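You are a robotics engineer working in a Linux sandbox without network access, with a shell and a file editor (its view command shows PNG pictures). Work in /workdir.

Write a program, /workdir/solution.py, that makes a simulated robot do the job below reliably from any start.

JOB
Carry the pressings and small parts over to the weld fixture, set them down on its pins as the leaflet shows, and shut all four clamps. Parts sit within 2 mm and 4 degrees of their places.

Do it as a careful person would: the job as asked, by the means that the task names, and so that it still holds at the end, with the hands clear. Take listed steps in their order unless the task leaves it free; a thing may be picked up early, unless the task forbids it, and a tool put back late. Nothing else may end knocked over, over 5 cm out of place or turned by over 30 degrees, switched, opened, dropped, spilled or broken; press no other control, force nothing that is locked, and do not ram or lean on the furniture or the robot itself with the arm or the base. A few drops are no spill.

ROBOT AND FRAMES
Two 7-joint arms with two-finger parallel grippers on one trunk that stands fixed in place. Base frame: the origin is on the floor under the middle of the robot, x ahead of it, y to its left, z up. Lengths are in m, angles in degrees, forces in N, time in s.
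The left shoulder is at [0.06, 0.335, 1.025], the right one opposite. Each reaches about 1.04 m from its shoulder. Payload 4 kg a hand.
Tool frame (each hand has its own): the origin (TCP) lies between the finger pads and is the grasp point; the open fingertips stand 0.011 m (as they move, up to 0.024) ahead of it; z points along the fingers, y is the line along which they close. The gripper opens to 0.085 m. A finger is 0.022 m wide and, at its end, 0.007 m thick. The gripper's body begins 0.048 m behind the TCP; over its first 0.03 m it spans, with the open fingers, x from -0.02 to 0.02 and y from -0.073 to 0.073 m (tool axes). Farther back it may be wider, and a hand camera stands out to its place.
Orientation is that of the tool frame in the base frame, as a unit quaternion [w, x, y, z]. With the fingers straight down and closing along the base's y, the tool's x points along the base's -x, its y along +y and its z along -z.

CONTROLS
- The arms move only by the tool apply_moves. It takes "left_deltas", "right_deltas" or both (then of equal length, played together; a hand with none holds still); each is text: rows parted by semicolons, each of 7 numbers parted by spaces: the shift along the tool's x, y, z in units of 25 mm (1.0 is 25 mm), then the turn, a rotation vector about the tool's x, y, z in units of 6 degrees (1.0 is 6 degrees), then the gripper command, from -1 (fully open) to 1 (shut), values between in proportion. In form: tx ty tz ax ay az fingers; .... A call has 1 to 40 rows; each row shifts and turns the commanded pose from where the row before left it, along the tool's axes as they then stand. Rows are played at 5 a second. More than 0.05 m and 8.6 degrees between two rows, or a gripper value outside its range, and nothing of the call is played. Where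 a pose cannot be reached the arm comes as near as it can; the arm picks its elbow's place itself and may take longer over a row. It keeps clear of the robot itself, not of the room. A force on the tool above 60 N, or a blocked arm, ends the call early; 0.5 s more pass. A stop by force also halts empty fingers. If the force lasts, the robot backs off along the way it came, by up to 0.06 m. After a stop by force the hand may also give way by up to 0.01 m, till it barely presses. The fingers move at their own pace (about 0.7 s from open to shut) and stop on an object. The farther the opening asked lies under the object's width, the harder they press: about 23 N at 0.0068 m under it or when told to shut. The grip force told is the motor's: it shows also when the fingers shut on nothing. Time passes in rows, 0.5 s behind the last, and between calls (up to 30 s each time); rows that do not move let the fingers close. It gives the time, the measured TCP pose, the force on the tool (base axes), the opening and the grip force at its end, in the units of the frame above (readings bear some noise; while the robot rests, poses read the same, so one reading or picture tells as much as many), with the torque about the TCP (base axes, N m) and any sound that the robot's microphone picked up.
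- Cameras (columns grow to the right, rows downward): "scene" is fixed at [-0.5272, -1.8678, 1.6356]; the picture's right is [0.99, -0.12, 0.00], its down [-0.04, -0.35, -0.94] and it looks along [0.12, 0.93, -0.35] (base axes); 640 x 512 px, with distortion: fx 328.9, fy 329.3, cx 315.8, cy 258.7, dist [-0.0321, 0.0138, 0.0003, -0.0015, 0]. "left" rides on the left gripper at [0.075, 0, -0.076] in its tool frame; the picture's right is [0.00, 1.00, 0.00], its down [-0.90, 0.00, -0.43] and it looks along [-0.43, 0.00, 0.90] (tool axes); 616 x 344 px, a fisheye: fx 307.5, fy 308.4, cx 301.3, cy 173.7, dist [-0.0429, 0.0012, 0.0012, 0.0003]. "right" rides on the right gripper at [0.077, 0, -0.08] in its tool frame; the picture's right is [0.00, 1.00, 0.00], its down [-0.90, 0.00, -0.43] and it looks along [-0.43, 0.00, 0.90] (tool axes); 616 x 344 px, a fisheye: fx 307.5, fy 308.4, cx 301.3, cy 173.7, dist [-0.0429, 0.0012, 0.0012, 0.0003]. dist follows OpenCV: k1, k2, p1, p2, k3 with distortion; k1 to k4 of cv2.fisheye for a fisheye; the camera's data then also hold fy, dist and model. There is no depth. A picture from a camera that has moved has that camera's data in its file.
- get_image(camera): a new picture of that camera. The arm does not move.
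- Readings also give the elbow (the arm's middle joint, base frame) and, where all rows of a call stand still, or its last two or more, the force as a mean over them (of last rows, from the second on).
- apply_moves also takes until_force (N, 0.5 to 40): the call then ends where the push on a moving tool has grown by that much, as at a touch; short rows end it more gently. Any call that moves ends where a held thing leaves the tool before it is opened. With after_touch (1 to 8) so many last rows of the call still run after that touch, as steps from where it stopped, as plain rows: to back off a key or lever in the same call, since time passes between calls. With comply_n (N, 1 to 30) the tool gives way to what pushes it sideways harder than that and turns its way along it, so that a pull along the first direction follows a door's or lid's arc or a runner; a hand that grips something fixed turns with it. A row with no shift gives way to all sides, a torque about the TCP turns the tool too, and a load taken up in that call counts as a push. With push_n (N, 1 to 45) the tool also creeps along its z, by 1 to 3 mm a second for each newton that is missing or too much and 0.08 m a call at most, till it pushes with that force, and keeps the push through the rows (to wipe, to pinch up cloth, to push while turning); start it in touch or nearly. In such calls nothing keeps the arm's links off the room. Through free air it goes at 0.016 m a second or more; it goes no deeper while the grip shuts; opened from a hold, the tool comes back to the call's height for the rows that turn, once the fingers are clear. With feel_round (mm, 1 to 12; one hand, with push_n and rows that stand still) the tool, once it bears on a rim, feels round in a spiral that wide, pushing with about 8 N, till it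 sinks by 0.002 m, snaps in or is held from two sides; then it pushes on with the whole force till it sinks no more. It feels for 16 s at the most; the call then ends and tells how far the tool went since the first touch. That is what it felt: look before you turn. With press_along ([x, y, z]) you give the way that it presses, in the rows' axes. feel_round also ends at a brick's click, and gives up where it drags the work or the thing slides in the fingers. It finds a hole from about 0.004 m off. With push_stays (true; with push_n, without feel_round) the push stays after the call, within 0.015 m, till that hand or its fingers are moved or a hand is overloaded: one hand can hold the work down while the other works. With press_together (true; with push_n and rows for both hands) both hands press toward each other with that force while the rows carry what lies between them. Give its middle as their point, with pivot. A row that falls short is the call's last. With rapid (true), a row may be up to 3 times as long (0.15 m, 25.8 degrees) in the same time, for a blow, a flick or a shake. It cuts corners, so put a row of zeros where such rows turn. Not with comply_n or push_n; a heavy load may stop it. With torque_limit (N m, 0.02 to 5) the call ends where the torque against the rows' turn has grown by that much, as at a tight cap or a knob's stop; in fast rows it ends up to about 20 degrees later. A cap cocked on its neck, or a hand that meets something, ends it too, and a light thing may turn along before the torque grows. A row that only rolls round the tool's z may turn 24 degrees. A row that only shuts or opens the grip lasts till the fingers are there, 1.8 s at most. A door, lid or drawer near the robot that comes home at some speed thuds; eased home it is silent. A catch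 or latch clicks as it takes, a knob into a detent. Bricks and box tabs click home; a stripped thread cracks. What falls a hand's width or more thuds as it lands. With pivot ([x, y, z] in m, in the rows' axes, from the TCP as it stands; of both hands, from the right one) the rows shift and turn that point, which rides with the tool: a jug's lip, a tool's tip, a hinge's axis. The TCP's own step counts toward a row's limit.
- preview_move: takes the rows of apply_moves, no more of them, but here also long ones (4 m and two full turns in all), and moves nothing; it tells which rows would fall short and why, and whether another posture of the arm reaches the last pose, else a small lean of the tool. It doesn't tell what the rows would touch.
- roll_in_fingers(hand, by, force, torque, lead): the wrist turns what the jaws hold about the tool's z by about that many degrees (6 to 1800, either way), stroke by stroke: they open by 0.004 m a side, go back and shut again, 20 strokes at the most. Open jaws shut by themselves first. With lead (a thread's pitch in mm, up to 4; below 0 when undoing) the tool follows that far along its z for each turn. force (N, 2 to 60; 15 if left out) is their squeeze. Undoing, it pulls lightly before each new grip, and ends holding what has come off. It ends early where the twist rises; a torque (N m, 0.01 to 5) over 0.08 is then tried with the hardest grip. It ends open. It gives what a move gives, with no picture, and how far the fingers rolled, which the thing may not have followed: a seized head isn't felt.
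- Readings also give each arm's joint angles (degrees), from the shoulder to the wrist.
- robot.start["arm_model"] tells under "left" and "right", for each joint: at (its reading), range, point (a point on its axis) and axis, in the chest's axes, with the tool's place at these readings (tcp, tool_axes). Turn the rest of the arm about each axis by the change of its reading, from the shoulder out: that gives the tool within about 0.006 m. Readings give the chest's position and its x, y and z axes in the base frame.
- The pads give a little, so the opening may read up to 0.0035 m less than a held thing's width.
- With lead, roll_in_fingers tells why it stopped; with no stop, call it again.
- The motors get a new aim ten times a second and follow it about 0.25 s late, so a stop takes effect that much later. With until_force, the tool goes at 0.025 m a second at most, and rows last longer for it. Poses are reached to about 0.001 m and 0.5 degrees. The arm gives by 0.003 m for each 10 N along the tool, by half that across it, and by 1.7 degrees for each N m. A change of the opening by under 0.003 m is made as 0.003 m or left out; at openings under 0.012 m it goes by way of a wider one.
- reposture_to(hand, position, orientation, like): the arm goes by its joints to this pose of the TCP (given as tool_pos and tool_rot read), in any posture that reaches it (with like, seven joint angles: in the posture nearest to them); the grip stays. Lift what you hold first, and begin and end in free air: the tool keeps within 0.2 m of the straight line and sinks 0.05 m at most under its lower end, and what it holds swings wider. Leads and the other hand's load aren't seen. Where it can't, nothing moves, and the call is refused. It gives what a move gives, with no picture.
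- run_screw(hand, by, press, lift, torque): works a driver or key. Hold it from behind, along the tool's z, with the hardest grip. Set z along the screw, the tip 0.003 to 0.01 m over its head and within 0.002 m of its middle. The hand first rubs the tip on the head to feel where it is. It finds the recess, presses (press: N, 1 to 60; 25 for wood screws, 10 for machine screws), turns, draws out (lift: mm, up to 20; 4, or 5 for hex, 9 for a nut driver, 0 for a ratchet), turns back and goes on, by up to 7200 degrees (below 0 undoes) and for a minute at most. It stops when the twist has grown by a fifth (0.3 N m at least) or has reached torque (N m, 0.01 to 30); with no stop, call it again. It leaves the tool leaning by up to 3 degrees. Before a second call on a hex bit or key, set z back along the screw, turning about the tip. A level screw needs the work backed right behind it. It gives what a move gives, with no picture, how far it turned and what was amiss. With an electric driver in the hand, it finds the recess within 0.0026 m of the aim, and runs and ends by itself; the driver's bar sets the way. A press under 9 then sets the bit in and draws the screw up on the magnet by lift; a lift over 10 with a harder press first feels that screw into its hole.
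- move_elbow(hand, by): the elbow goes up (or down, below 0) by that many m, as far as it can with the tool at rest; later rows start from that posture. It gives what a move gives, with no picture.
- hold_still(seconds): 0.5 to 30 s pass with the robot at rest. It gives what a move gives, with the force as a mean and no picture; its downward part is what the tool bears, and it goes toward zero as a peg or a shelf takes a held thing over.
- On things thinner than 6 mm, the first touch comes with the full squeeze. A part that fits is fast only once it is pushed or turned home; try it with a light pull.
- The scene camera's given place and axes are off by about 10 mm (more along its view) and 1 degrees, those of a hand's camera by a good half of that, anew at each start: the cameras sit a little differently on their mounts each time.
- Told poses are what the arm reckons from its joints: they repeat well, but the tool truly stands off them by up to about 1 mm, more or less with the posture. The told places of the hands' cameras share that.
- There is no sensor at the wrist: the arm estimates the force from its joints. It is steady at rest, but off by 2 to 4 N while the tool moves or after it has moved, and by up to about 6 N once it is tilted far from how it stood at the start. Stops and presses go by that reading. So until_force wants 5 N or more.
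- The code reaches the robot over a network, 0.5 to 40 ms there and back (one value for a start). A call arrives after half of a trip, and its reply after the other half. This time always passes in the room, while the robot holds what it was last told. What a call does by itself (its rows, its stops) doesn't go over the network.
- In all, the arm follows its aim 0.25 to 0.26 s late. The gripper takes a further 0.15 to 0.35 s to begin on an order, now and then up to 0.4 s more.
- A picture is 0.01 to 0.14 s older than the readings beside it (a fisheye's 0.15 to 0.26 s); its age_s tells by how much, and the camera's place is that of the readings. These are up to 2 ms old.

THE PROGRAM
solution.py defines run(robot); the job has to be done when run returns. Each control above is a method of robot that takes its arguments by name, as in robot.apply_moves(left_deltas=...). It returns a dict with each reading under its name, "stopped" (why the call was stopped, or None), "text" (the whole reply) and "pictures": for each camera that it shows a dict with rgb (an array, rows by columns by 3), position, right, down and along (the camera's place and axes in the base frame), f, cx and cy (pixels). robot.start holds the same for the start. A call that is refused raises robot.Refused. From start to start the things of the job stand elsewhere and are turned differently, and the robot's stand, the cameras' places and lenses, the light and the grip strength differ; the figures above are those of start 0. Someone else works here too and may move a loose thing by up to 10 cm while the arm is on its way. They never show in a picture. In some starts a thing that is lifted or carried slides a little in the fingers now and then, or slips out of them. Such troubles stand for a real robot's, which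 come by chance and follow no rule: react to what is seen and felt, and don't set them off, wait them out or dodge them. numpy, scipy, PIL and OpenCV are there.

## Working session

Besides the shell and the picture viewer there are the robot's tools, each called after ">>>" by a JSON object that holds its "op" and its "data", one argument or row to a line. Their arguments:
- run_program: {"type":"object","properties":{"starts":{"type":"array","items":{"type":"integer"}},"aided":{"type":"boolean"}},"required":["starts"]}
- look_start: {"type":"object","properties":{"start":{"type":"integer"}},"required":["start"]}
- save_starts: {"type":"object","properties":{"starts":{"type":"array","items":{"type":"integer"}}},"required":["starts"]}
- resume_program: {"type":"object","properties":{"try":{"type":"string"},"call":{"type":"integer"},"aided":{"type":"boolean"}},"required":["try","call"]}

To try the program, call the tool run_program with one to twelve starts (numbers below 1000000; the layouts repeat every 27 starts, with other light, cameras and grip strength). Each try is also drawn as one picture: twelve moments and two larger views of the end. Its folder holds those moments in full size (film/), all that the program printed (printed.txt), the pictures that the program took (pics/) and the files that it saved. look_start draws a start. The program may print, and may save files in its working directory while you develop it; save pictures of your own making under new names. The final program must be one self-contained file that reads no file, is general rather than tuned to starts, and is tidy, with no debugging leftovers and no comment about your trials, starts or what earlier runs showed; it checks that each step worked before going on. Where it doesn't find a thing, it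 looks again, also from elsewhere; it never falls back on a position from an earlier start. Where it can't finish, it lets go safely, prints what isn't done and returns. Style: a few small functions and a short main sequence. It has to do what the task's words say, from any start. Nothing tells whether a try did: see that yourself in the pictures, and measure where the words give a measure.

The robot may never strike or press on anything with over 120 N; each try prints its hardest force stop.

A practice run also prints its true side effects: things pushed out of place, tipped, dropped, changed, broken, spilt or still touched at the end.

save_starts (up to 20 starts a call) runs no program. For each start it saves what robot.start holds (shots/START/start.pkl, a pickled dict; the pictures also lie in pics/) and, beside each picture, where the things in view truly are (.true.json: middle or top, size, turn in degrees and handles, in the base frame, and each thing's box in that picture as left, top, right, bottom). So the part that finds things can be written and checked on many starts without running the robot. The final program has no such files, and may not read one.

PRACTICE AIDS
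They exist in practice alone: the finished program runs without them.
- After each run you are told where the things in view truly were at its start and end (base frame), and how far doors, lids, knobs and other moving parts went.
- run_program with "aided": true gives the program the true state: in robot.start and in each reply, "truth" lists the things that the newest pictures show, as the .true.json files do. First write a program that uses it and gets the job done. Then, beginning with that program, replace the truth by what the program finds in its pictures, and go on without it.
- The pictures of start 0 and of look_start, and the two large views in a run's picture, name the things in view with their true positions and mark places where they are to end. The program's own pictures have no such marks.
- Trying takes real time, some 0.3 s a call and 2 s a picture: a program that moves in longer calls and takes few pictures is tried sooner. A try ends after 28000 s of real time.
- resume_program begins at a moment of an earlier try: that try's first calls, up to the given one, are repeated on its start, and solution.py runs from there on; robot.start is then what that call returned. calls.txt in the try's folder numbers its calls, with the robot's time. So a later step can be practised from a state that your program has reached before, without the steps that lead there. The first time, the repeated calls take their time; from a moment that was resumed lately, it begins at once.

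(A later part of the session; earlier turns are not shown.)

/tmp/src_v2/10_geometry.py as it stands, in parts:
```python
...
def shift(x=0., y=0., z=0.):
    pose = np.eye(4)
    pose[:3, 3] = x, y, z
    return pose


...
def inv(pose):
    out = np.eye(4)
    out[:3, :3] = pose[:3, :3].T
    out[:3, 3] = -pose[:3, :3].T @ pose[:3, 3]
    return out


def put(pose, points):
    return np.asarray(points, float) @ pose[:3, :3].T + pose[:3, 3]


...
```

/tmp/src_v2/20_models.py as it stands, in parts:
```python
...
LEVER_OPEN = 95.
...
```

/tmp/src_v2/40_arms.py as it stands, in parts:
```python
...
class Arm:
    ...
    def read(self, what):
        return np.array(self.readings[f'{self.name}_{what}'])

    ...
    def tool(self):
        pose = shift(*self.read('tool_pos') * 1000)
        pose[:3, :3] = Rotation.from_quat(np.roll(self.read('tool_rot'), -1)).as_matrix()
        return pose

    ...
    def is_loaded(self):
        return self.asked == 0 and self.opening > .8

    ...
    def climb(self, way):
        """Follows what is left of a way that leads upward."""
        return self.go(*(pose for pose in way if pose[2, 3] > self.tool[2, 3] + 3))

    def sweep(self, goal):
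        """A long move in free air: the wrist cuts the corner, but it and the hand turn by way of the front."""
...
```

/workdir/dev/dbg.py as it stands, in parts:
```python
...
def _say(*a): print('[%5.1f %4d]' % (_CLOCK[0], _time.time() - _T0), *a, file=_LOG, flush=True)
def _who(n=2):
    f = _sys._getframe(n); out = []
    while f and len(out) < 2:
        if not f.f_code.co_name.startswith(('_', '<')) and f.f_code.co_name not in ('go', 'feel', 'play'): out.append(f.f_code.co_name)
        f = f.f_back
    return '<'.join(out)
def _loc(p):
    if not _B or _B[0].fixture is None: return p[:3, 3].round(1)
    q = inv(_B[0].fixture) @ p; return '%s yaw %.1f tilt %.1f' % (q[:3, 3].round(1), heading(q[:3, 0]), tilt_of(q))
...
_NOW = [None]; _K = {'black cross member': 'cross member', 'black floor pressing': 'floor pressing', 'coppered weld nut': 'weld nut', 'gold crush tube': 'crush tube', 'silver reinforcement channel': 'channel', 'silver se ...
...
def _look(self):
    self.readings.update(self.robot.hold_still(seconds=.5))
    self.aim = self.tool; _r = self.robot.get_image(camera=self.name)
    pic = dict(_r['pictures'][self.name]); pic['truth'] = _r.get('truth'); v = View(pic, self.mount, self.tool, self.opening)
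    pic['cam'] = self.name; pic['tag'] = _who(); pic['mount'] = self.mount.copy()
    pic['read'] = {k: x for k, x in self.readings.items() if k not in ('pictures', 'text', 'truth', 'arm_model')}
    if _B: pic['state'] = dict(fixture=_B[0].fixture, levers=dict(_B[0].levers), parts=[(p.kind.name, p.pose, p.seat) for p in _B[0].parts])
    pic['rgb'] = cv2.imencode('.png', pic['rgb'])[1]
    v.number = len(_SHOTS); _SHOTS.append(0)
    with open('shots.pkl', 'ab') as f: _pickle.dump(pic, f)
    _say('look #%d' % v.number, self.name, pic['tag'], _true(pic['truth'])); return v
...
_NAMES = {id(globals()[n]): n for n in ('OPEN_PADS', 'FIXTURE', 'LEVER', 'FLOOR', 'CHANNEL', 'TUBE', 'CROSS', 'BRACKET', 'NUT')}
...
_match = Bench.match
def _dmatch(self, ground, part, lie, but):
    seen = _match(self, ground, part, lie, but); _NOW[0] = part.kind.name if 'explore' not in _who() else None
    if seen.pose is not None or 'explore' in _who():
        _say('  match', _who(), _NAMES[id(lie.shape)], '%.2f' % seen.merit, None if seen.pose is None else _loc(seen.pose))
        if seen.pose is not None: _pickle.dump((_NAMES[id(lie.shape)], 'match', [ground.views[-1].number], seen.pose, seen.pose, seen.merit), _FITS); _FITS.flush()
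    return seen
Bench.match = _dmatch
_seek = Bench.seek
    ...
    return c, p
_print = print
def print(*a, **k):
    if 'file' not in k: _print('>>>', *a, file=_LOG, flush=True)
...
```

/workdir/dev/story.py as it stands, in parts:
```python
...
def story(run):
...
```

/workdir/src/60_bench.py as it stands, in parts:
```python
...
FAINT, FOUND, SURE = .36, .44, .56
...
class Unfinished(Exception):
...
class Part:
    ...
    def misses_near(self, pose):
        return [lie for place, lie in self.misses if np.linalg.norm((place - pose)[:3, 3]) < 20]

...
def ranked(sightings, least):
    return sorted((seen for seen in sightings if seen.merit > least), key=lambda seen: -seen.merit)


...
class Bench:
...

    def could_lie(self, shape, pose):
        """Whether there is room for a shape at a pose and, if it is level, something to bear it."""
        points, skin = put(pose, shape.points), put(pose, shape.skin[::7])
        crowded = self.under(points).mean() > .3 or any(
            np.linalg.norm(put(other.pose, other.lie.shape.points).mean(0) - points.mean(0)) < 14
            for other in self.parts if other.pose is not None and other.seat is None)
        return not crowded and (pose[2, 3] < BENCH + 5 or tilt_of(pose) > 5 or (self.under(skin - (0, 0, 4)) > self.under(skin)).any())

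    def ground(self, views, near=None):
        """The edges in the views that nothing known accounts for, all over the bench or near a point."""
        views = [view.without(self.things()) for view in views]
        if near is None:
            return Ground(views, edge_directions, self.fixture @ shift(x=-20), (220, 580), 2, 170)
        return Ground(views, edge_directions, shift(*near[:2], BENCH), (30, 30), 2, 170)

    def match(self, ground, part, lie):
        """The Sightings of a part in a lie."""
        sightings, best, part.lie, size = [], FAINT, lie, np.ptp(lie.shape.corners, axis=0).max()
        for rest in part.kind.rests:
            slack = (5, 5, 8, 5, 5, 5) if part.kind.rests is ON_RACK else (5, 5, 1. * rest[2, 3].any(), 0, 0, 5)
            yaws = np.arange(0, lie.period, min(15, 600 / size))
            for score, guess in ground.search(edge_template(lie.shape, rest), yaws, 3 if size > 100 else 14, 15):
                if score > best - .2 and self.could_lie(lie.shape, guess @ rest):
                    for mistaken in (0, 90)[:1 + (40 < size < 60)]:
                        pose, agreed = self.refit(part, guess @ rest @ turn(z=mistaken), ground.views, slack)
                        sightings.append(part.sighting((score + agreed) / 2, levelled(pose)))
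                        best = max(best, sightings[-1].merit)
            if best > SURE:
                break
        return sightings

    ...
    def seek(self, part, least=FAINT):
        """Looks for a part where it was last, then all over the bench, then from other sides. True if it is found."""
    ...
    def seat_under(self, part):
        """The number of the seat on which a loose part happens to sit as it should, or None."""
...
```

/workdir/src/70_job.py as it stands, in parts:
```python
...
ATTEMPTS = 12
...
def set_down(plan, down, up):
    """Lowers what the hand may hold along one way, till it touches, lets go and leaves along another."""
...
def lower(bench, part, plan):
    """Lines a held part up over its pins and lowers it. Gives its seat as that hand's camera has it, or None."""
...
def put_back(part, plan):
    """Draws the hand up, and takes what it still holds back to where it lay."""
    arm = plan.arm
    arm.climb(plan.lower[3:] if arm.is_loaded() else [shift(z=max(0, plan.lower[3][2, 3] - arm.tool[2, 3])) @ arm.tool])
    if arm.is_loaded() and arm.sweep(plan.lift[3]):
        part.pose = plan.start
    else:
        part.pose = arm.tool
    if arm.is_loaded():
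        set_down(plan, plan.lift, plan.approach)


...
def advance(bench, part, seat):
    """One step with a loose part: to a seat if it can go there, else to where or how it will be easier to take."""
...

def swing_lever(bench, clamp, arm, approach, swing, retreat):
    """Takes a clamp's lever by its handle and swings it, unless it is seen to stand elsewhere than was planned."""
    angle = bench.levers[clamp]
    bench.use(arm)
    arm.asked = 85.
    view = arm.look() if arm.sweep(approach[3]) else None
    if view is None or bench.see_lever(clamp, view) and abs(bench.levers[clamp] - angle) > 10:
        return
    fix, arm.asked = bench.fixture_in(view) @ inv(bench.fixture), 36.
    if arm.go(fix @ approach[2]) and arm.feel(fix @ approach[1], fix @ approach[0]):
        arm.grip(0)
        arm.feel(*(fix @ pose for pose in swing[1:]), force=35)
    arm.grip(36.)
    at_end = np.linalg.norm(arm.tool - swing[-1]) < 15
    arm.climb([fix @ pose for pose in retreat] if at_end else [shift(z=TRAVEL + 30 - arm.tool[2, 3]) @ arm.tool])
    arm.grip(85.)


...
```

```bash
cd /workdir; cat dev/mock.py; cat dev/lib.py; cat dev/story.py; cat dev/brief.sh; cat dev/exp_drop.py; cat dev/exp_scatter.py
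```

```text
"""A crude kinematic stand-in for the robot, with a ray-cast picture: for testing the program's logic offline.
usage: mock.py start [fault ...]"""
import sys, os, pickle, glob, json
os.makedirs(f'/workdir/runs/mock{sys.argv[1]}', exist_ok=True); os.chdir(f'/workdir/runs/mock{sys.argv[1]}')
exec(open('/workdir/dev/lib.py').read()); exec(open('/workdir/dev/dbg.py').read()); exec(open('/workdir/dev/' + os.environ['EXP']).read() if 'EXP' in os.environ else '')
S = int(sys.argv[1]); FAULTS = [f.split(':') for f in sys.argv[2:]]
start = pickle.load(open(f'/workdir/shots/{S}/start.pkl', 'rb')); F, TP = truth(S); K = {k.name: k for k in KINDS}
PIC = start['pictures']['left']; rng = np.random.default_rng(S)
u = np.stack(np.meshgrid(np.arange(616), np.arange(344)), -1); fl = (u - (PIC['cx'], PIC['cy'])) / (PIC['f'], PIC['fy']); be = an = np.linalg.norm(fl, axis=-1, keepdims=True) + 1e-9
for _ in range(6): an = be / np.polyval(np.r_[PIC['dist'][::-1], 1], an ** 2)
RAYS = np.concatenate([np.sin(an) * fl / be, np.cos(an)], -1).astype(np.float32)
COL = {'floor pressing': (60, 60, 62), 'cross member': (75, 75, 80), 'channel': (225, 225, 230), 'seat bracket': (225, 225, 230), 'crush tube': (200, 165, 70), 'weld nut': (200, 110, 60)}
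class Refused(Exception): pass
class Mock:
    Refused = Refused
    def __init__(s):
        s.tool = {h: tool_of(start, h) for h in ('left', 'right')}; s.w = {'left': 85., 'right': 85.}; s.clock = 0
        s.parts = [[K[k], P.copy(), None] for k, P in TP]; s.lev = dict.fromkeys(CLAMPS, 95.); s.holdlev = None; s.count = {}
        s.mount = {h: rng.normal(size=6) * [4, 4, 8, .4, .4, .4] for h in s.w}; s.start = s.readings()
    def readings(s):
        r = dict(clock=s.clock, stopped=None, text='')
        for h, T in s.tool.items():
            r.update({h + '_tool_pos': list(T[:3, 3] / 1000), h + '_tool_rot': list(np.roll(Rotation.from_matrix(T[:3, :3]).as_quat(), 1)), h + '_width': s.w[h] / 1000, h + '_contact_force': [0, 0, 0], h + '_joint angles': [0] * 7, h + '_elbow': [0, 0, 1.3]})
        return r
    def settle(s, p):
        kind, P = p[0], p[1]; L = inv(F) @ P
        for seat in kind.seats:
            if np.linalg.norm((L - seat)[:2, 3]) < 4 and L[2, 2] > .9: p[1] = F @ seat @ turn(z=heading(L[:3, 0])); return
        pts = kind.lies[0].shape.corners; hull = ConvexHull(pts); com = {'weld nut': (0, 0, 5.7), 'seat bracket': (0, 0, 15.5), 'channel': (0, 0, 4.8)}.get(kind.name, pts.mean(0)); up = P[2, :3].copy(); d = pts - com
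        for it in range(4000):
            low = d[(d @ up).argmin()]; g = low - up * (low @ up); up += g / 20 * (.004 if it < 3500 else .0005); up /= np.linalg.norm(up)
        up = -hull.equations[(hull.equations[:, :3] @ up).argmin(), :3]
        w = P[:3, :3] @ up; ax = np.cross(w, (0, 0, 1)); c = put(P, kind.lies[0].shape.corners.mean(0))
        P = shift(*c) @ turn(*np.degrees(ax * np.arcsin(min(1, np.linalg.norm(ax))) / (np.linalg.norm(ax) + 1e-9))) @ shift(*-c) @ P
        l = put(inv(F), c); z = 24 if kind.rests is ON_RACK and 320 < abs(l[1]) < 450 and abs(l[0]) < 90 else 0
        if -101 < l[0] < 91 and abs(l[1]) < 189: z = 44 if -50 < l[0] < 60 and abs(l[1]) < 140 and any(q[0].name == 'floor pressing' and q is not p and np.linalg.norm((q[1] - F)[:2, 3]) < 5 for q in s.parts) else 16
        p[1] = shift(z=BENCH + z - put(P, kind.lies[0].shape.corners)[:, 2].min()) @ P
    def faults(s, h):
        for f in list(FAULTS):
            for p in s.parts:
                if f[1] not in p[0].name or f not in FAULTS: continue
                l = put(inv(F), p[1][:3, 3]); v = np.array([float(x) for x in f[2].split(',')] + [0] * 6)[:6]
                if f[0] == 'move' and p[2] is None and l[2] < 35 and np.linalg.norm(s.tool[h][:3, 3] - p[1][:3, 3]) < float(f[3]) and s.w[h] < 80:
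                    p[1] = shift(*F[:3, :3] @ v[:3]) @ p[1] @ turn(*v[3:]); s.settle(p); FAULTS.remove(f); _say('FAULT', f)
                if f[0] in ('drop', 'slide') and p[2] is not None and (l[2] > 90 if f[3] == 'lift' else np.hypot(l[0], l[1]) < float(f[3])):
                    c = p[0].lies[0].shape.corners.mean(0); p[1] = shift(*F[:3, :3] @ v[:3]) @ p[1] @ shift(*c) @ turn(*v[3:]) @ shift(*-c); FAULTS.remove(f); _say('FAULT', f)
                    if f[0] == 'drop': p[2] = None; s.settle(p)
                    else: p[2] = (h, inv(s.tool[h]) @ p[1], p[2][2])
    def step(s, h, T, asked):
        s.tool[h] = T; s.clock += .2; held = [p for p in s.parts if p[2] and p[2][0] == h]
        for p in held:
            p[1] = T @ p[2][1]
            if asked > p[2][2] + 1: p[2] = None; s.settle(p)
        tip = put(T, (0, 0, 12))
        if s.holdlev and asked < 17: l = put(inv(F @ CLAMPS[s.holdlev]), tip); s.lev[s.holdlev] = np.clip(np.degrees(np.arctan2(-l[0], l[2])), 0, 95); s.w[h] = 17; return
        s.holdlev = None
        if not any(p[2] and p[2][0] == h for p in s.parts) and asked < s.w[h] - .5:
            for p in s.parts:
                q = put(inv(T) @ p[1], p[0].lies[0].shape.skin); q = q[(abs(q[:, 0]) < 11) & (q[:, 2] < 23) & (q[:, 2] > -15) & (abs(q[:, 1]) < s.w[h] / 2)]
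                if len(q) and np.ptp(q[:, 1]) > asked: p[2] = (h, shift(y=-(q[:, 1].max() + q[:, 1].min()) / 2) @ inv(T) @ p[1], np.ptp(q[:, 1]))
            for c, a in s.lev.items():
                if asked < 17 and np.linalg.norm(put(F @ lever_pose(c, a), (0, 0, 70)) - tip) < 12: s.holdlev = c
        s.w[h] = max([asked] + [p[2][2] for p in s.parts if p[2] and p[2][0] == h]); s.faults(h)
    def apply_moves(s, left_deltas=None, right_deltas=None, **o):
        h = 'left' if left_deltas else 'right'; rows = np.array([r.split() for r in (left_deltas or right_deltas).split(';')], float); assert len(rows) <= 40
        for r in rows:
            assert np.linalg.norm(r[:3]) <= 2 and np.linalg.norm(r[3:6]) * 6 <= 8.6 and abs(r[6]) <= 1, r
            T = s.tool[h] @ nudge(r[:6] * (25, 25, 25, 6, 6, 6))
            if not 255 < Arm(None, h, start).stretch(T) < 735: _say('MOCK out of reach'); break
            s.step(h, T, (1 - r[6]) * 42.5)
        return s.readings()
    def reposture_to(s, hand, position, orientation, like=None):
        s.step(hand, tool_of({hand + '_tool_pos': position, hand + '_tool_rot': orientation}, hand), s.w[hand]); s.clock += 3; return s.readings()
    def hold_still(s, seconds): s.clock += seconds; return s.readings()
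    def get_image(s, camera):
        told = s.tool[camera] @ CAMERA @ turn(z=90); cam = told @ nudge(s.mount[camera]); eye = cam[:3, 3]
        R = RAYS @ cam[:3, :3].T.astype(np.float32); D = np.where(R[..., 2] < -.01, (BENCH - eye[2]) / np.minimum(R[..., 2], -.01), 1e4); im = np.full((344, 616, 3), 150.)
        v = View.__new__(View); v.focal, v.centre, v.dist = np.array([PIC['f'], PIC['fy']]), np.array([PIC['cx'], PIC['cy']]), np.array(PIC['dist'])
        items = [(x, F, (205, 200, 210) if k == 0 else (170, 80, 40) if 1 <= (k - 1) % 14 + 1 <= 3 and k < 29 else (110, 110, 105), None) for k, x in enumerate(FIXTURE.solids)] + [(x, F, (90, 110, 110), None) for x in RACKS.solids]
        items += [(x, F @ lever_pose(c, a), (200, 35, 30) if k == 0 else (190, 190, 190), None) for c, a in s.lev.items() for k, x in enumerate(LEVER.solids)]
        items += [(x, p[1], COL[p[0].name], p[0]) for p in s.parts for x in p[0].lies[0].shape.solids]
        half, tip = s.w[camera] / 2, fingertip(s.w[camera]); items += [(box(11, (g * half, g * (half + 7)), (tip - 38, tip)), s.tool[camera], (30, 30, 30), None) for g in SIDES]
        for x, P, col, kind in items:
            loc = put(inv(cam) @ P, np.vstack([x.points] + [x.edges[:, 0] * t + x.edges[:, 1] * (1 - t) for t in (.25, .5, .75)])); px = v.pixels(loc)
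            a, b = np.clip(px.min(0) - 4, 0, (616, 344)).astype(int), np.clip(px.max(0) + 5, 0, (616, 344)).astype(int)
            if (b <= a).any() or (loc[:, 2] < -30).all(): continue
            w = slice(a[1], b[1]), slice(a[0], b[0]); r = R[w] @ P[:3, :3]; e = put(inv(P), eye); den = r @ x.planes[:, :3].T; t = -(x.planes[:, :3] @ e + x.planes[:, 3]) / np.where(abs(den) < 1e-9, 1e-9, den)
            ent = np.where(den < 0, t, -1e9); k = ent.argmax(-1); t0 = ent.max(-1); hit = (t0 < np.where(den >= 0, t, 1e9).min(-1)) & (t0 > 0) & (t0 < D[w])
            n = x.planes[:, :3] @ P[:3, :3].T; c = (.6 + .4 * n @ (.3, .2, .93))[k][..., None] * np.array(col)
            if kind:
                q = e + r * t0[..., None]
                for y, rad in {'floor pressing': [(70, 4.7), (-70, 4.7), (0, 8.7)], 'channel': [(70, 4.9), (-70, 4.9)], 'cross member': [(70, 4.8), (-70, 4.8), (25, 7.8), (-25, 7.8)]}.get(kind.name, [(0, 5.2)]): c[np.hypot(q[..., 0], q[..., 1] - y) < rad] = 15
            D[w][hit] = t0[hit]; im[w][hit] = c[hit]
        rgb = np.clip(cv2.GaussianBlur(im, (0, 0), .7) + rng.normal(size=im.shape) * 1.5, 0, 255).astype(np.uint8)
        return {'pictures': {camera: dict(PIC, rgb=rgb, position=list(told[:3, 3] / 1000), right=list(told[:3, 0]), down=list(told[:3, 1]), along=list(told[:3, 2]))}}
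m = Mock(); run(m)
bad = [(p[0].name, _loc(p[1])) for p in m.parts if not any(np.linalg.norm((inv(F) @ p[1] - x)[:3, 3]) < 2 and abs(wrap(heading((inv(F) @ p[1])[:3, 0]), p[0].lies[0].period)) < max(4, 8 * (p[0].lies[0].period == 15)) for x in p[0].seats)]
print('MOCK', S, 'clock %.0f' % m.clock, 'bad', bad, 'levers', np.round(list(m.lev.values())), 'unused faults', FAULTS)
"""loads the src pieces into one namespace, for offline work"""
import glob, pickle, json, sys, os
sys.path.insert(0,'/workdir/dev')
from mont import mont
for f in sorted(glob.glob('/workdir/src/*.py')): exec(compile(open(f).read(), f, 'exec'))
def tool_of(read, h):
    T = shift(*np.array(read[h + '_tool_pos']) * 1000); q = read[h + '_tool_rot']
    T[:3, :3] = Rotation.from_quat([*q[1:], q[0]]).as_matrix(); return T
def unpickle(path):
    out = []
    with open(path, 'rb') as f:
        while True:
            try: x = pickle.load(f)
            except EOFError: return out
            out += x if isinstance(x, list) else [x]
def load_views(run, mounts=None):
    shots = unpickle(f'/workdir/runs/{run}/shots.pkl'); out = []
    mounts = mounts or {p['cam']: p['mount'] for p in shots}
    for p in shots:
        if p['rgb'].ndim < 3: p['rgb'] = cv2.imdecode(p['rgb'], 1)
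        v = View(p, mounts[p['cam']], tool_of(p['read'], p['cam']), p['read'][p['cam'] + '_width'] * 1000)
        v.truth = p.get('truth'); v.cam = p['cam']; v.tag = p['tag']; v.read = p['read']; v.state = p.get('state'); v.number = len(out); out.append(v)
    return out
def draw(view, items, sc=2, crop=None, covers=(), size=None):
    im = cv2.resize(np.ascontiguousarray(view.rgb[..., ::-1]), None, fx=sc, fy=sc, interpolation=cv2.INTER_CUBIC)
    for k, (shape, pose) in enumerate(items):
        i = shape.outline(put(inv(pose), view.pose[:3, 3])); P = put(pose, shape.points[i])
        if len(P): P = P[view.shows(P, covers)]
        for u in (view.project(P) + .5) * sc - .5:
            cv2.circle(im, tuple((u * 16).astype(int)), 14, [(0, 255, 0), (255, 0, 255), (255, 255, 0)][k % 3], -1, cv2.LINE_AA, 4)
    if crop is not None:
        u, v = ((view.project(np.array(crop[0], float)) + .5) * sc).astype(int); s = int(crop[1] * sc)
        u = np.clip(u, 0, im.shape[1]); v = np.clip(v, 0, im.shape[0])
        im = np.pad(im, ((s, s), (s, s), (0, 0)))[v:v + 2 * s, u:u + 2 * s]
    return im

def truth(s):
    th = {}
    for f in glob.glob(f'/workdir/shots/{s % 27}/pics/*.true.json'):
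        for t in json.load(open(f))['things']: th[(t['name'], tuple(t['centre']))] = t
    L = {t['name']: np.array(t['pivot']) * 1000 for t in th.values() if 'lever' in t['name']}
    a, b = L['left front clamp lever'], L['right front clamp lever']
    yaw = round((heading(a - b) - 90) / 45) * 45
    F = shift(*((a + b) / 2)[:2], 740) @ turn(z=yaw) @ shift(x=79)
    parts = []
    for t in th.values():
        k = {'black cross member': 'cross member', 'black floor pressing': 'floor pressing', 'coppered weld nut': 'weld nut', 'gold crush tube': 'crush tube', 'silver reinforcement channel': 'channel', 'silver seat bracket': 'seat bracket'}.get(t['name'])
        if k: parts.append((k, shift(*np.array(t['centre']) * 1000) @ turn(z=t['yaw'] + 90) @ shift(x=-6.1 * (k == 'floor pressing'), z=-t['size'][2] * 500)))
    return F, parts
def start_views(s):
    d = pickle.load(open(f'/workdir/shots/{s}/start.pkl', 'rb'))
    return [View(d['pictures'][h], np.zeros(6), tool_of(d, h), 85.) for h in ('left', 'right')]
import time
np.set_printoptions(precision=2, suppress=True, linewidth=200)
def calibrated(run, s):
    mounts={'left':np.zeros(6),'right':np.zeros(6)}
    V=load_views(run,mounts); FT,parts=truth(s); Fs=[]
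    for h in ('left','right'):
        W=[v for v in V if v.cam==h and v.tag=='cal']
        if not W: continue
        F0=Ground(W,warm_patches,FT,(40,40),2,270).search(paint_template,np.arange(-5,5.1,1),1,40)[0][1]
        T,q=fit(FIXTURE,F0,W,[8,8,0,0,0,2],reaches=(14,12,10,8,6,5,4,3,2,2),mount_slack=[6,6,10,.7,.7,.7]); Fs.append(T)
    return V,Fs[0],parts
def ortho(V,F,half=(350,650),cell=1.,z=0,x0=50):
    g=np.stack(np.meshgrid(np.arange(half[0],-half[0],-cell)+x0,np.arange(half[1],-half[1],-cell),indexing='ij'),-1)
    P=put(F,np.dstack([g,np.full(g.shape[:2],z)])); best=np.zeros(g.shape[:2]); im=np.zeros(g.shape[:2]+(3,),np.uint8)
    for v in V:
        px=v.project(P); s=v.pose[:3,3]-P; w=(s[...,2]/(s**2).sum(2))*v.sample(px,v.clear); m=w>best; best[m]=w[m]; im[m]=v.sample(px,v.rgb)[m][:,::-1]
    for x in range(-300,401,100): cv2.putText(im,f'-{x}-',(int(half[1]/cell),int((half[0]+x0-x)/cell)+4),0,.4,(0,0,255))
    for y in range(-600,601,100): cv2.putText(im,f'|{y}',(int((half[1]-y)/cell),int((half[0]+x0-150)/cell)),0,.4,(255,0,0))
    return im

class FakeRobot:
    start = pickle.load(open('/workdir/shots/0/start.pkl', 'rb'))
def bench_at(view):
    b = Bench(FakeRobot); st = view.state; b.fixture = st['fixture']; b.levers = dict(st['levers'])
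    for p, (n, pose, seat) in zip(b.parts, st['parts']): p.pose, p.seat = pose, seat
    return b
def show(run, numbers, out='/tmp/m.png', cols=3, sc=1):
    V = load_views(run); fits = unpickle(f'/workdir/runs/{run}/fits.pkl'); ims = []
    for n in numbers:
        last = {}
        for f in fits:
            if f[2][0] == n and (f[0] not in last or not f[5] < last[f[0]][5]): last[f[0]] = f
        im = draw(V[n], [(globals()[f[0]], f[4]) for f in last.values() if f[0] != 'FIXTURE' or len(last) == 1], sc)
        cv2.putText(im, f'{n} {V[n].tag} ' + ' '.join('%s %.2f' % (f[0], f[5]) for f in last.values()), (4, 14), 0, .45, (0, 255, 255)); ims.append(im)
    mont(ims, out, cols)
"""one line for each try at a part"""
import sys,re,subprocess
def story(run):
    txt=subprocess.run(['/workdir/dev/brief.sh',run],capture_output=True,text=True).stdout.split('\n'); out=[]; true=''; cur=''; name=''
    for l in txt:
        if 'TRUE' in l:
            t=[x for x in l.split('TRUE')[1].split(';') if x.strip() and float(re.search(r'(\S+)\]',x)[1])<45]
            true=';'.join(re.sub(r'\.\d','',x).replace(' yaw ',' y').replace(' tilt ',' t').strip() for x in t) or true
        if 'look #' in l: n=re.search(r'#(\d+)',l)[1]
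        if ' PLAN ' in l:
            m=re.search(r'PLAN (\S+) \[(\S+) (\S+) .*?yaw (\S+) .*cost (\S+)(?: (\w)\w+ w (\S+) tilt (\S+) .*to \[(\S+) (\S+) (\S+)\])?',l)
            s='%s %.0f,%.0f y%.0f c%s'%(m[1],float(m[2]),float(m[3]),float(m[4]),m[5])+(' %s w%s t%s>%.0f,%.0f'%(m[6],m[7],m[8],float(m[9]),float(m[10])) if m[6] else '')
            cur+=('\n%s '%l.split()[0] if not cur.endswith('|') else '')+s+'|'
        elif 'grip<pick_up' in l: cur+=' W'+re.search(r' w (\S+)',l)[1]
        elif 'FAIL' in l: cur+=' FAIL:'+l.split()[2].split('<')[0]+':'+('touch' if 'TOUCH' in l else 'left' if 'left the tool' in l else 'reach' if 'REACH' in l else 'other')
        elif 'DROP' in l: cur+=' DROP '+l.split()[-1]
        elif 'SOUGHT' in l:
            m=re.search(r'True (\S+) \[(\S+) (\S+) .*yaw (\S+)',l); cur+=' => #%s '%n+('%s %.0f,%.0f y%.0f'%(m[1],float(m[2]),float(m[3]),float(m[4])) if m else 'NOT FOUND')+' (%s) TRUE %s'%(' '.join(ms[-4:]),true); true=''
        elif 'SEEK' in l: ms=[]; true=''
        elif 'match search<inspect' in l: ms.append(re.sub(r'[A-Z]','',l.split()[3])+':'+l.split()[4][1:])
        elif '>>>' in l: cur+=' '+l[:60]
    lines=[x for x in cur.split('\n') if '=>' in x or 'FAIL' in x or '>>>' in x or 'ALL' in sys.argv]
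    print('==',run); print('\n'.join(lines))
for r in sys.argv[1:]:
    if r!='ALL': story(r)
#!/bin/bash
# brief.sh run : the trace without routine lines
grep -v "fit FIXTURE" runs/$1/trace.txt | sed -E 's/ q \[[^]]*\]//; s/stopped in row ([0-9]+) .*force on the tool changed.* err/TOUCH row \1 err/; s/\{.until_force.: ([0-9]+)\}/uf\1/; s/^\[ *([0-9.]+) +[0-9]+\]/\1/; s/<(carry|assemble|run)//; s/  +/ /g; s/\[ /[/g; s/ \]/]/g'


# ---- experiment: drop each small part once, then let the program recover
_pick = pick_up; _rng = []
def pick_up(part, plan):
    ok = _pick(part, plan); arm = plan.arm
    if not _rng: _rng.append(np.random.default_rng(int(abs(plan.start[1, 3]) * 1000)))
    rng = _rng[0]
    if not ok or len(part.kind.lies) < 2 or hasattr(part, 'dropped'): return ok
    part.dropped = True; name = part.kind.name
    low = name == 'crush tube' or rng.random() < .3
    for _ in range(6):
        angle = rng.choice([-1, 1]) * rng.uniform(25, 45); side = rng.uniform(-20, 20)
        if name == 'channel': angle, side = angle / 4, rng.choice([-25, 25])
        goal = shift(z=-115 if low and name != 'channel' else -30) @ arm.aim @ turn(y=angle) @ turn(x=side)
        if arm.reaches(goal, 10) and _B[0].room(part).gap(hand_balls(85), [goal]) > 5: arm.go(goal); break
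    arm.grip(85.); arm.go(plan.lift[3]); _say('DROP', name, 'from', _loc(plan.start), 'low' if low else 'high')
    return False
_assemble = assemble
def assemble(bench, kind):
    try: _assemble(bench, kind)
    except Unfinished as e: print('GAVE UP', e)


# ---- experiment: let parts fall over the fixture and take pictures of where they land
def _drop(bench, part, seat, rng):
    plan, _ = choose_plan(bench, part, seat)
    plan = plan and fetch(bench, part, plan)
    if not plan: return
    a, b = put(inv(bench.fixture), plan.start[:3, 3]), part.kind.seats[seat][:3, 3]
    while True:
        s = rng.uniform(0, 1); q = a + s * (b - a)
        if -120 < q[0] and abs(q[1]) < 205 and np.hypot(*(q - b)[:2]) > 6: break
    goal = shift(*(put(bench.fixture, q) - put(bench.fixture, b))[:2]) @ plan.lower[3]
    if not plan.arm.reaches(goal, 5): goal = plan.lower[3]
    plan.arm.sweep(goal); plan.arm.grip(plan.hold.wide); part.pose = None
    _say('DROP', part.kind.name, 'over', q.round()); plan.arm.grip(85.)
    _NOW[0] = part.kind.name
    for y, swing in ((70, 45), (70, 0), (70, -45), (-70, 45), (-70, 0), (-70, -45)):
        if (y > 0) == (q[1] > 0) or swing == 0: bench.look_at(put(bench.fixture, (-20, y, 40)), swing=swing, best_tilt=40)
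def run(robot):
    bench = Bench(robot); bench.explore()
    rng = np.random.default_rng(int(abs(bench.parts[0].pose[1, 3]) * 1000)); mode = rng.choice([0, 1, 1, 2, 2, 2])
    K = {k.name: k for k in KINDS}
    first, drops = ([['floor pressing'], ['channel']], [['floor pressing', 'channel'], ['crush tube']], [['floor pressing', 'cross member'], ['seat bracket', 'weld nut']])[mode]
    try:
        for n in first: assemble(bench, K[n])
        for n in drops:
            for part in [p for p in bench.parts if p.kind.name == n and p.pose is not None]:
                _drop(bench, part, 0 if n == 'channel' or put(inv(bench.fixture), part.pose[:3, 3])[1] > 0 else 1, rng)
    except Unfinished as e: print(e)
    bench.use(None)
```

```bash
cd /workdir; python3 - <<'E'
import re
def sub(f, a, b):
    s=open(f).read(); assert s.count(a)==1, (f, a, s.count(a)); open(f,'w').write(s.replace(a,b))
B='src/60_bench.py'; J='src/70_job.py'
sub(B,"(place - pose)[:3, 3]) < 20]","(place - pose)[:3, 3]) < 10]")
sub(B,'''    def could_lie(self, shape, pose):
        """Whether there is room for a shape at a pose and, if it is level, something to bear it."""
        points, skin = put(pose, shape.points), put(pose, shape.skin[::7])
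''','''    def could_lie(self, part, pose):
        """Whether there is room for a part at a pose and, if it is level, something to bear it."""
        points, skin = put(pose, part.lie.shape.points), put(pose, part.lie.shape.skin[::7])
''')
sub(B,"if other.pose is not None and other.seat is None)","if other.pose is not None and (other.seat is None or other.kind is part.kind))")
sub(B,"self.could_lie(lie.shape, guess @ rest)","self.could_lie(part, guess @ rest)")
sub(B,"(5, 5, 1. * rest[2, 3].any(), 0, 0, 5)","(5, 5, min(1, rest[2, 3]), 0, 0, 5)")
sub(J,'''    arm.climb(plan.lower[3:] if arm.is_loaded() else [shift(z=max(0, plan.lower[3][2, 3] - arm.tool[2, 3])) @ arm.tool])
    if arm.is_loaded() and arm.sweep(plan.lift[3]):
        part.pose = plan.start
    else:
        part.pose = arm.tool
    if arm.is_loaded():
        set_down(plan, plan.lift, plan.approach)
''','''    arm.climb([shift(z=plan.lower[3][2, 3] - arm.tool[2, 3]) @ arm.tool])
    if arm.is_loaded():
        arm.sweep(plan.lift[3])
    part.pose = arm.tool
    if arm.is_loaded():
        set_down(plan, plan.lift, plan.approach)
        part.pose = plan.start
''')
s=open(J).read(); a=s.index('def assemble'); b=s.index('def swing_lever')
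s=s[:a]+'''def loose_parts(bench, kind):
    """The parts of a kind that are not on a seat, from left to right. Those that are lost are looked for first."""
    parts = [part for part in bench.parts if part.kind is kind and part.seat is None]
    for part in parts:
        if part.pose is None and not bench.seek(part):
            raise Unfinished(f'a {kind.name} was not found')
        part.seat = bench.seat_under(part)
    return sorted((part for part in parts if part.seat is None), key=lambda part: -(inv(bench.fixture) @ part.pose)[1, 3])


def assemble(bench, kind):
    """Sets the parts of a kind down on their seats, with all clamps open."""
    for _ in range(ATTEMPTS * len(kind.seats)):
        for part in loose_parts(bench, kind)[:1]:
            for clamp in (clamp for clamp, angle in bench.levers.items() if angle < LEVER_OPEN):
                set_clamp(bench, clamp, LEVER_OPEN)
            advance(bench, part, min(set(range(len(kind.seats))) - {other.seat for other in bench.parts if other.kind is kind}))
    if loose_parts(bench, kind):
        raise Unfinished(f'a {kind.name} could not be set down')


'''+s[b:]
open(J,'w').write(s)
D='dev/dbg.py'
s=open(D).read(); a=s.index('def _dmatch'); b=s.index('Bench.match = _dmatch')
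s=s[:a]+'''def _dmatch(self, ground, part, lie):
    out = _match(self, ground, part, lie); _NOW[0] = part.kind.name if 'explore' not in _who() else None
    seen = (ranked(out, FAINT) or [None])[0]
    if seen or 'explore' in _who():
        _say('  match', _who(), _NAMES[id(lie.shape)], *(('%.2f' % seen.merit, _loc(seen.pose)) if seen else ('0.00', None)))
        if seen: _pickle.dump((_NAMES[id(lie.shape)], 'match', [ground.views[-1].number], seen.pose, seen.pose, seen.merit), _FITS); _FITS.flush()
    return out
'''+s[b:]
s=s.replace("_print = print\n",'''_pdrag = plan_drag
def plan_drag(room, arms, part):
    p = _pdrag(room, arms, part); _say('DRAGPLAN', _NAMES[id(part.lie.shape)], _loc(part.pose), *(() if p is None else (p[0].name, _loc(p[1][0]), p[2].round())))
    return p
_setc = set_clamp
def set_clamp(bench, clamp, angle):
    _say('CLAMP', clamp, bench.levers[clamp], '->', angle); return _setc(bench, clamp, angle)
_print = print
''')
s=s.replace("[(p.kind.name, p.pose, p.seat) for p in _B[0].parts])","[(p.kind.name, p.pose, p.seat) for p in _B[0].parts], lies=[[l is p.lie for l in p.kind.lies].index(True) for p in _B[0].parts])")
open(D,'w').write(s)
sub('dev/story.py',"elif 'grip<pick_up' in l:","elif 'grip<pick_up' in l or 'grip<take' in l:")
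sub('dev/story.py',"        elif 'DROP' in l:","        elif 'DRAGPLAN' in l: cur+=' FAIL:'+l.split(None,1)[1]\n        elif ' CLAMP ' in l and '-> 95' in l: cur+=' FAIL:'+l.split(None,1)[1]\n        elif 'DROP' in l:")
sub('dev/lib.py',"    return b\ndef show","    for p, k in zip(b.parts, st.get('lies', [])): p.lie = p.kind.lies[k]\n    return b\ndef show")
E
cat dev/t5.py; (time python3 dev/mock.py 0) 2>&1 | tail -5
```

```text
exec(open('/workdir/dev/lib.py').read())
def tl(p): return 180-tilt_of(p)
def layout(s):
    F,parts=truth(s); b=Bench(FakeRobot); b.fixture=F
    spots=[put(F,(x,y,10)) for x,y in SPOTS]; b.arms=[arm for arm in b.arms if any(b.nearest_arm(spot) is arm for spot in spots)]
    for k,P in parts:
        if s==11 and k=='floor pressing': P=P@shift(z=19)@turn(x=-10.4)@shift(z=-19+(759-P[2,3]))
        next(p for p in b.parts if p.kind.name==k and p.pose is None).pose=P
    return b
_pm=plan_move; COSTS=[]
def plan_move(*a):
    r=_pm(*a); COSTS.append(r[0]); return r
def dry(b,say=print,limit=0):
    F=b.fixture; worst=0
    for kind in KINDS:
        mine=sorted([p for p in b.parts if p.kind is kind],key=lambda p:-(inv(F)@p.pose)[1,3])
        for k,p in enumerate(mine):
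            for n in range(4):
                t=time.time(); COSTS.clear(); pl,seat=choose_plan(b,p,k); loc=(inv(F)@p.pose)[:2,3].round()
                if pl is None: say('   %-15s'%kind.name,loc,'NO PLAN',round(time.time()-t,1)); break
                lo=pl.lower[0]@inv(pl.hold.pose)
                if COSTS[0]>limit or n: say('   %-15s'%kind.name,loc,'cost',np.round(COSTS,1),pl.arm.name,'w',pl.hold.width,'tilt %.0f'%tl(pl.hold.pose),'tw %.0f %.0f'%(pl.arm.twist(pl.lift[0]),pl.arm.twist(pl.lower[0])),'drop %.0f roll %.0f/%.0f'%(lo[2,3]-pl.goal[2,3],tilt_of(pl.lift[0]@inv(pl.hold.pose)),tilt_of(lo)),
                 'out',(pl.approach[1]-pl.approach[0])[:3,3].round().any()*1,(pl.lift[1]-pl.lift[0])[:3,3].round().any()*1,'t %.1f'%(time.time()-t),'' if seat is not None else ('STAGE',(inv(F)@pl.goal)[:2,3].round()))
                p.pose=pl.goal
                if seat is not None: break
            p.pose=F@kind.seats[k]; p.seat=k
    for c in CLAMPS:
        pl=plan_clamp(b.room(c),b.arms,F@CLAMPS[c],95); b.levers[c]=0
        if pl is None: say('   NO CLAMP PLAN',c)
if __name__=='__main__':
    for s in map(int,sys.argv[1:]):
        b=layout(s); print('start',s,b.fixture[:2,3].round(),round(heading(b.fixture[:3,0])),flush=True); dry(b,limit=13)
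MOCK 0 clock 386 bad [] levers [0. 0. 0. 0.] unused faults []

real	1m0.021s
user	1m0.997s
sys	0m0.720s
```

```bash
cd /workdir; sed -i "s/pl=plan_clamp(b.room(c),b.arms,F@CLAMPS\[c\],95); b.levers\[c\]=0/pl=plan_clamp(b.room(c),b.arms,F@CLAMPS[c],(95,-1)); back=plan_clamp(b.room(c),b.arms,F@CLAMPS[c],(55,94)); back or say('   NO OPEN PLAN',c); b.levers[c]=0/; s/(pl.lift\[1\]-pl.lift\[0\])\[:3,3\].round().any()\*1/(inv(F)@pl.lift[1]-inv(F)@pl.lift[0])[:3,3].round()/; s/if COSTS\[0\]>limit or n:/if COSTS[0]>limit or n or (pl.lift[1]-pl.lift[0])[:3,3].round().any() or loc[0]<-165:/" dev/t5.py
(timeout 560 python3 dev/t5.py $(seq 0 13) > /tmp/a.txt 2>&1 &  timeout 560 python3 dev/t5.py $(seq 14 26) > /tmp/b.txt 2>&1; wait); cat /tmp/a.txt /tmp/b.txt | cut -c1-150
```

```text
start 0 [715. -70.] 0
   channel         [-162. -452.] cost [9.8] right w 31 tilt 20 tw 112 77 drop 0 roll 0/0 out 0 [ -8. -44.  12.] t 5.2 
   crush tube      [-168.  129.] cost [4.1] left w 17.3 tilt 28 tw -37 26 drop 0 roll 0/0 out 0 [0. 0. 0.] t 5.8 
   seat bracket    [-168.  -90.] cost [12.2] right w 48 tilt 36 tw 0 77 drop 0 roll 0/0 out 1 [  0. -90.   8.] t 7.2 
   weld nut        [-189. -228.] cost [4.7] right w 19 tilt 20 tw -20 16 drop 0 roll 0/0 out 0 [25.  0.  8.] t 0.9 
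start 1 [715.  30.] 0
   channel         [  34. -482.] cost [7.3] right w 31 tilt 28 tw -23 72 drop 0 roll 0/0 out 0 [-18. -18.   8.] t 1.2 
   crush tube      [ 24. 230.] cost [12.] left w 17.3 tilt 64 tw -95 73 drop 3 roll 0/0 out 1 [-12.  48.  24.] t 3.9 
   crush tube      [-186.  106.] cost [5.8] left w 17.3 tilt 20 tw 8 35 drop 0 roll 0/0 out 0 [0. 0. 0.] t 8.4 
   weld nut        [-145.  -90.] cost [3.7] left w 19 tilt 28 tw -75 -13 drop 0 roll 0/0 out 1 [ 4. 25. 49.] t 0.4 
start 2 [715. -20.] 0
   channel         [-174. -334.] cost [6.4] left w 31 tilt 36 tw -45 -76 drop 0 roll 0/0 out 0 [0. 0. 0.] t 0.9 
   crush tube      [-168.  251.] cost [2.3] right w 17.3 tilt 20 tw 18 -24 drop 0 roll 0/0 out 0 [0. 0. 0.] t 0.9 
   weld nut        [-191.  386.] cost [5.2] left w 19 tilt 20 tw 39 -8 drop 0 roll 0/0 out 0 [25.  0.  8.] t 1.0 
   weld nut        [-175. -192.] cost [2.4] left w 19 tilt 20 tw -19 3 drop 0 roll 0/0 out 0 [0. 0. 0.] t 0.3 
start 3 [ 491. -519.] -45
   crush tube      [-184.   64.] cost [5.9] right w 17.3 tilt 20 tw 76 -18 drop 0 roll 0/0 out 0 [0. 0. 0.] t 1.9 
   seat bracket    [ 26. 259.] cost [16.7] right w 40 tilt 0 tw -22 -29 drop 9 roll 0/0 out 0 [18. 18.  8.] t 0.5 
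   weld nut        [-196.  343.] cost [5.] right w 19 tilt 20 tw 13 1 drop 0 roll 0/0 out 0 [35. 35.  8.] t 0.6 
   weld nut        [-163.  103.] cost [8.3] right w 19 tilt 50 tw 93 -76 drop 0 roll 0/0 out 1 [  7. -42.  35.] t 1.5 
start 4 [715. -20.] 0
   channel         [-189. -368.] cost [9.4] right w 31 tilt 20 tw -99 73 drop 0 roll 0/0 out 0 [0. 0. 0.] t 1.5 
   crush tube      [-168.   -5.] cost [2.5] right w 17.3 tilt 20 tw 13 -24 drop 0 roll 0/0 out 0 [0. 0. 0.] t 1.2 
   seat bracket    [-22. 276.] cost [10.2] left w 40 tilt 20 tw -39 28 drop 9 roll 0/0 out 0 [-14.  12.  52.] t 0.7 
   weld nut        [-184.  160.] cost [4.3] left w 19 tilt 20 tw -43 -8 drop 0 roll 0/0 out 0 [0. 0. 0.] t 0.9 
start 5 [715. -20.] 0
   channel         [-165. -346.] cost [14.7] right w 31 tilt 20 tw -100 72 drop 0 roll 0/0 out 0 [0. 0. 0.] t 1.1 
   crush tube      [-202.  317.] cost [6.] left w 17.3 tilt 20 tw -6 28 drop 0 roll 0/0 out 0 [50.  0.  8.] t 6.3 
   crush tube      [-137.  -95.] cost [5.8] left w 17.3 tilt 36 tw -63 42 drop 0 roll 0/0 out 1 [ 0. 32. 44.] t 3.7 
   weld nut        [-176.   43.] cost [2.6] left w 19 tilt 20 tw -6 -8 drop 0 roll 0/0 out 0 [0. 0. 0.] t 0.5 
start 6 [715. -70.] 0
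   channel         [-185. -216.] cost [7.6] left w 31 tilt 28 tw -21 -69 drop 0 roll 0/0 out 0 [0. 0. 0.] t 1.0 
   seat bracket    [ 18. 236.] cost [21.4 13.4] left w 40 tilt 50 tw -3 39 drop 9 roll 0/0 out 1 [-64.  64.   8.] t 8.2 
   weld nut        [-151.  126.] cost [6.5] left w 19 tilt 28 tw -88 -4 drop 0 roll 0/0 out 1 [ 5. 25. 49.] t 1.7 
start 7 [715. -70.] 0
   crush tube      [-174.   87.] cost [3.4] right w 17.3 tilt 20 tw 21 -20 drop 0 roll 0/0 out 0 [0. 0. 0.] t 3.7 
start 8 [715.  80.] 0
   channel         [-186. -429.] cost [10.1] right w 31 tilt 28 tw 90 68 drop 0 roll 0/0 out 0 [0. 0. 0.] t 1.0 
   seat bracket    [-153.  124.] cost [13.5] left w 40 tilt 20 tw -67 19 drop 9 roll 0/0 out 0 [-15.  43.  12.] t 6.9 
Traceback (most recent call last):
  File "/workdir/dev/t5.py", line 32, in <module>
    b=layout(s); print('start',s,b.fixture[:2,3].round(),round(heading(b.fixture[:3,0])),flush=True); dry(b,limit=13)
                                                                                                      ~~~^^^^^^^^^^^^
  File "/workdir/dev/t5.py", line 16, in dry
    mine=sorted([p for p in b.parts if p.kind is kind],key=lambda p:-(inv(F)@p.pose)[1,3])
  File "/workdir/dev/t5.py", line 16, in <lambda>
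    mine=sorted([p for p in b.parts if p.kind is kind],key=lambda p:-(inv(F)@p.pose)[1,3])
                                                                      ~~~~~~^~~~~~~
ValueError: matmul: Input operand 1 does not have enough dimensions (has 0, gufunc core with signature (n?,k),(k,m?)->(n?,m?) requires 1)
start 14 [715. -20.] 0
   weld nut        [-198.  228.] cost [5.] left w 19 tilt 20 tw -12 -8 drop 0 roll 0/0 out 0 [50.  0.  8.] t 1.2 
start 15 [715. -20.] 0
   channel         [-173. -358.] cost [7.4] right w 31 tilt 28 tw -108 76 drop 0 roll 0/0 out 0 [0. 0. 0.] t 0.6 
   crush tube      [-189.   50.] cost [5.6] right w 17.3 tilt 20 tw 18 -24 drop 0 roll 0/0 out 0 [25.  0.  8.] t 6.4 
   weld nut        [-192.  -23.] cost [4.9] left w 19 tilt 20 tw -18 -8 drop 0 roll 0/0 out 0 [25.  0.  8.] t 1.2 
   weld nut        [-186.  -86.] cost [4.3] left w 19 tilt 20 tw -30 3 drop 0 roll 0/0 out 0 [0. 0. 0.] t 0.9 
start 16 [ 527. -484.] -45
   floor pressing  [  1. 384.] cost [13.2] right w 2 tilt 20 tw -63 -124 drop 0 roll 6/0 out 0 [0. 0. 0.] t 0.3 
   channel         [-171. -362.] cost [11.1] right w 31 tilt 10 tw -79 69 drop 0 roll 0/0 out 0 [0. 0. 0.] t 0.6 
   weld nut        [-190.   24.] cost [5.3] right w 19 tilt 20 tw 64 -5 drop 0 roll 0/0 out 0 [25. -0.  8.] t 0.6 
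   weld nut        [-137. -104.] cost [11.2] right w 19 tilt 64 tw 111 -89 drop 0 roll 0/0 out 1 [-12. -48.  24.] t 0.6 
start 17 [590. 420.] 45
   channel         [-174. -302.] cost [3.6] left w 31 tilt 20 tw -37 -65 drop 0 roll 0/0 out 0 [0. 0. 0.] t 0.4 
   crush tube      [-166.  311.] cost [5.3] left w 17.3 tilt 20 tw -107 50 drop 0 roll 0/0 out 0 [0. 0. 0.] t 0.9 
   cross member    [   0. -385.] cost [19. inf] left w 44 tilt 36 tw 70 -74 drop 0 roll 5/0 out 0 [0. 0. 0.] t 0.8 
   seat bracket    [ 33. 274.] cost [8.6] left w 48 tilt 10 tw -73 -67 drop 0 roll 0/0 out 1 [-3.  9. 54.] t 0.8 
   weld nut        [-199. -447.] cost [5.6] left w 19 tilt 20 tw 8 14 drop 0 roll 0/0 out 0 [35. 35.  8.] t 0.3 
start 18 [ 715. -120.] 0
   floor pressing  [  0. 384.] cost [13.7] left w 2 tilt 44 tw 1 -71 drop 0 roll 0/8 out 0 [0. 0. 0.] t 0.5 
   channel         [-180. -232.] cost [7.6] right w 31 tilt 20 tw -93 81 drop 0 roll 0/0 out 0 [0. 0. 0.] t 0.9 
   crush tube      [-150.  -82.] cost [4.5] right w 17.3 tilt 20 tw -91 -15 drop 0 roll 0/0 out 1 [-8. 17. 52.] t 3.3 
   seat bracket    [ 54. 264.] cost [inf 6.8] left w 48 tilt 10 tw 2 89 drop 0 roll 0/0 out 0 [0. 0. 0.] t 0.6 ('STAGE', array([  0., 520.]))
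   seat bracket    [  0. 520.] cost [8.9] left w 40 tilt 20 tw -7 35 drop 9 roll 0/0 out 0 [0. 0. 0.] t 0.5 
   seat bracket    [  24. -260.] cost [17.1] right w 40 tilt 20 tw 108 -15 drop 9 roll 0/0 out 1 [  0. -25.   8.] t 2.3 
start 19 [715. -20.] 0
   channel         [-186. -354.] cost [8.9] left w 31 tilt 44 tw -49 -79 drop 0 roll 0/0 out 0 [0. 0. 0.] t 1.0 
   crush tube      [-204.  386.] cost [6.] left w 17.3 tilt 20 tw 7 28 drop 0 roll 0/0 out 0 [50.  0.  8.] t 4.6 
   seat bracket    [-184. -108.] cost [11.7] right w 48 tilt 10 tw -33 74 drop 0 roll 0/0 out 0 [-9.  1. 54.] t 5.9 
start 20 [715. -20.] 0
   channel         [-182. -283.] cost [7.2] left w 31 tilt 36 tw -61 -76 drop 0 roll 0/0 out 0 [ 7. 32. 44.] t 1.4 
   crush tube      [-205.  424.] cost [6.] left w 17.3 tilt 20 tw -6 28 drop 0 roll 0/0 out 0 [50.  0.  8.] t 4.7 
   seat bracket    [-167.  -57.] cost [6.5] left w 48 tilt 36 tw -29 -70 drop 0 roll 0/0 out 0 [0. 0. 0.] t 0.8 
   weld nut        [  14. -235.] cost [7.1] right w 19 tilt 57 tw 49 -72 drop 0 roll 0/0 out 1 [-36. -28.  30.] t 1.8 
start 21 [715.  80.] 0
   channel         [  56. -262.] cost [14.1] right w 31 tilt 10 tw 1 60 drop 3 roll 0/7 out 0 [0. 0. 0.] t 0.3 
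   crush tube      [-176.   -5.] cost [3.8] right w 17.3 tilt 20 tw 20 -32 drop 0 roll 0/0 out 0 [0. 0. 0.] t 3.2 
   seat bracket    [-203.   70.] cost [11.7] left w 48 tilt 10 tw -85 -79 drop 0 roll 0/0 out 0 [ 35. -35.   8.] t 4.4 
   seat bracket    [-181. -414.] cost [8.9] left w 48 tilt 36 tw 43 -78 drop 0 roll 0/0 out 0 [0. 0. 0.] t 1.2 
   weld nut        [-168.  -80.] cost [1.6] left w 19 tilt 20 tw -48 -4 drop 0 roll 0/0 out 0 [0. 0. 0.] t 0.7 
start 22 [ 456. -555.] -45
   channel         [-189. -236.] cost [12.] right w 31 tilt 0 tw -66 74 drop 3 roll 2/0 out 0 [0. 0. 0.] t 0.8 
   crush tube      [-169.  250.] cost [2.2] right w 17.3 tilt 20 tw 27 -10 drop 0 roll 0/0 out 0 [0. 0. 0.] t 0.5 
start 23 [ 715. -120.] 0
   floor pressing  [ -4. 397.] cost [14.] left w 2 tilt 44 tw -32 -71 drop 0 roll 0/8 out 0 [0. 0. 0.] t 0.5 
   channel         [-177. -421.] cost [8.4] right w 31 tilt 20 tw 115 81 drop 0 roll 0/0 out 0 [0. 0. 0.] t 0.6 
   crush tube      [-207. -110.] cost [7.3] right w 17.3 tilt 20 tw -19 -15 drop 0 roll 0/0 out 0 [64. 64.  8.] t 10.3 
   weld nut        [-132. -135.] cost [5.1] right w 19 tilt 28 tw 72 22 drop 0 roll 0/0 out 1 [-11. -23.  49.] t 0.7 
start 24 [715. -70.] 0
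   channel         [-194. -273.] cost [8.9] left w 31 tilt 36 tw -35 -72 drop 0 roll 0/0 out 0 [25.  0.  8.] t 1.6 
   crush tube      [  2. 265.] cost [3.2] left w 17.3 tilt 28 tw -33 15 drop 0 roll 0/0 out 1 [-20.  16.  49.] t 2.3 
   crush tube      [-210.  159.] cost [5.9] right w 17.3 tilt 20 tw 9 -20 drop 0 roll 0/0 out 0 [50.  0.  8.] t 7.3 
   weld nut        [-169.   39.] cost [1.4] left w 19 tilt 20 tw -16 -3 drop 0 roll 0/0 out 0 [0. 0. 0.] t 0.2 
   weld nut        [-185.  -24.] cost [4.2] right w 19 tilt 20 tw 5 16 drop 0 roll 0/0 out 0 [0. 0. 0.] t 0.7 
start 25 [715. -20.] 0
   channel         [-189. -297.] cost [8.4] left w 31 tilt 36 tw -57 -76 drop 0 roll 0/0 out 0 [0. 0. 0.] t 1.4 
   weld nut        [-194.  -73.] cost [5.1] right w 19 tilt 20 tw -13 11 drop 0 roll 0/0 out 0 [35. 35.  8.] t 1.5 
start 26 [715.  80.] 0
   seat bracket    [-183.  -90.] cost [9.3] left w 48 tilt 10 tw -6 -79 drop 0 roll 0/0 out 0 [35. 35.  8.] t 3.9 
```

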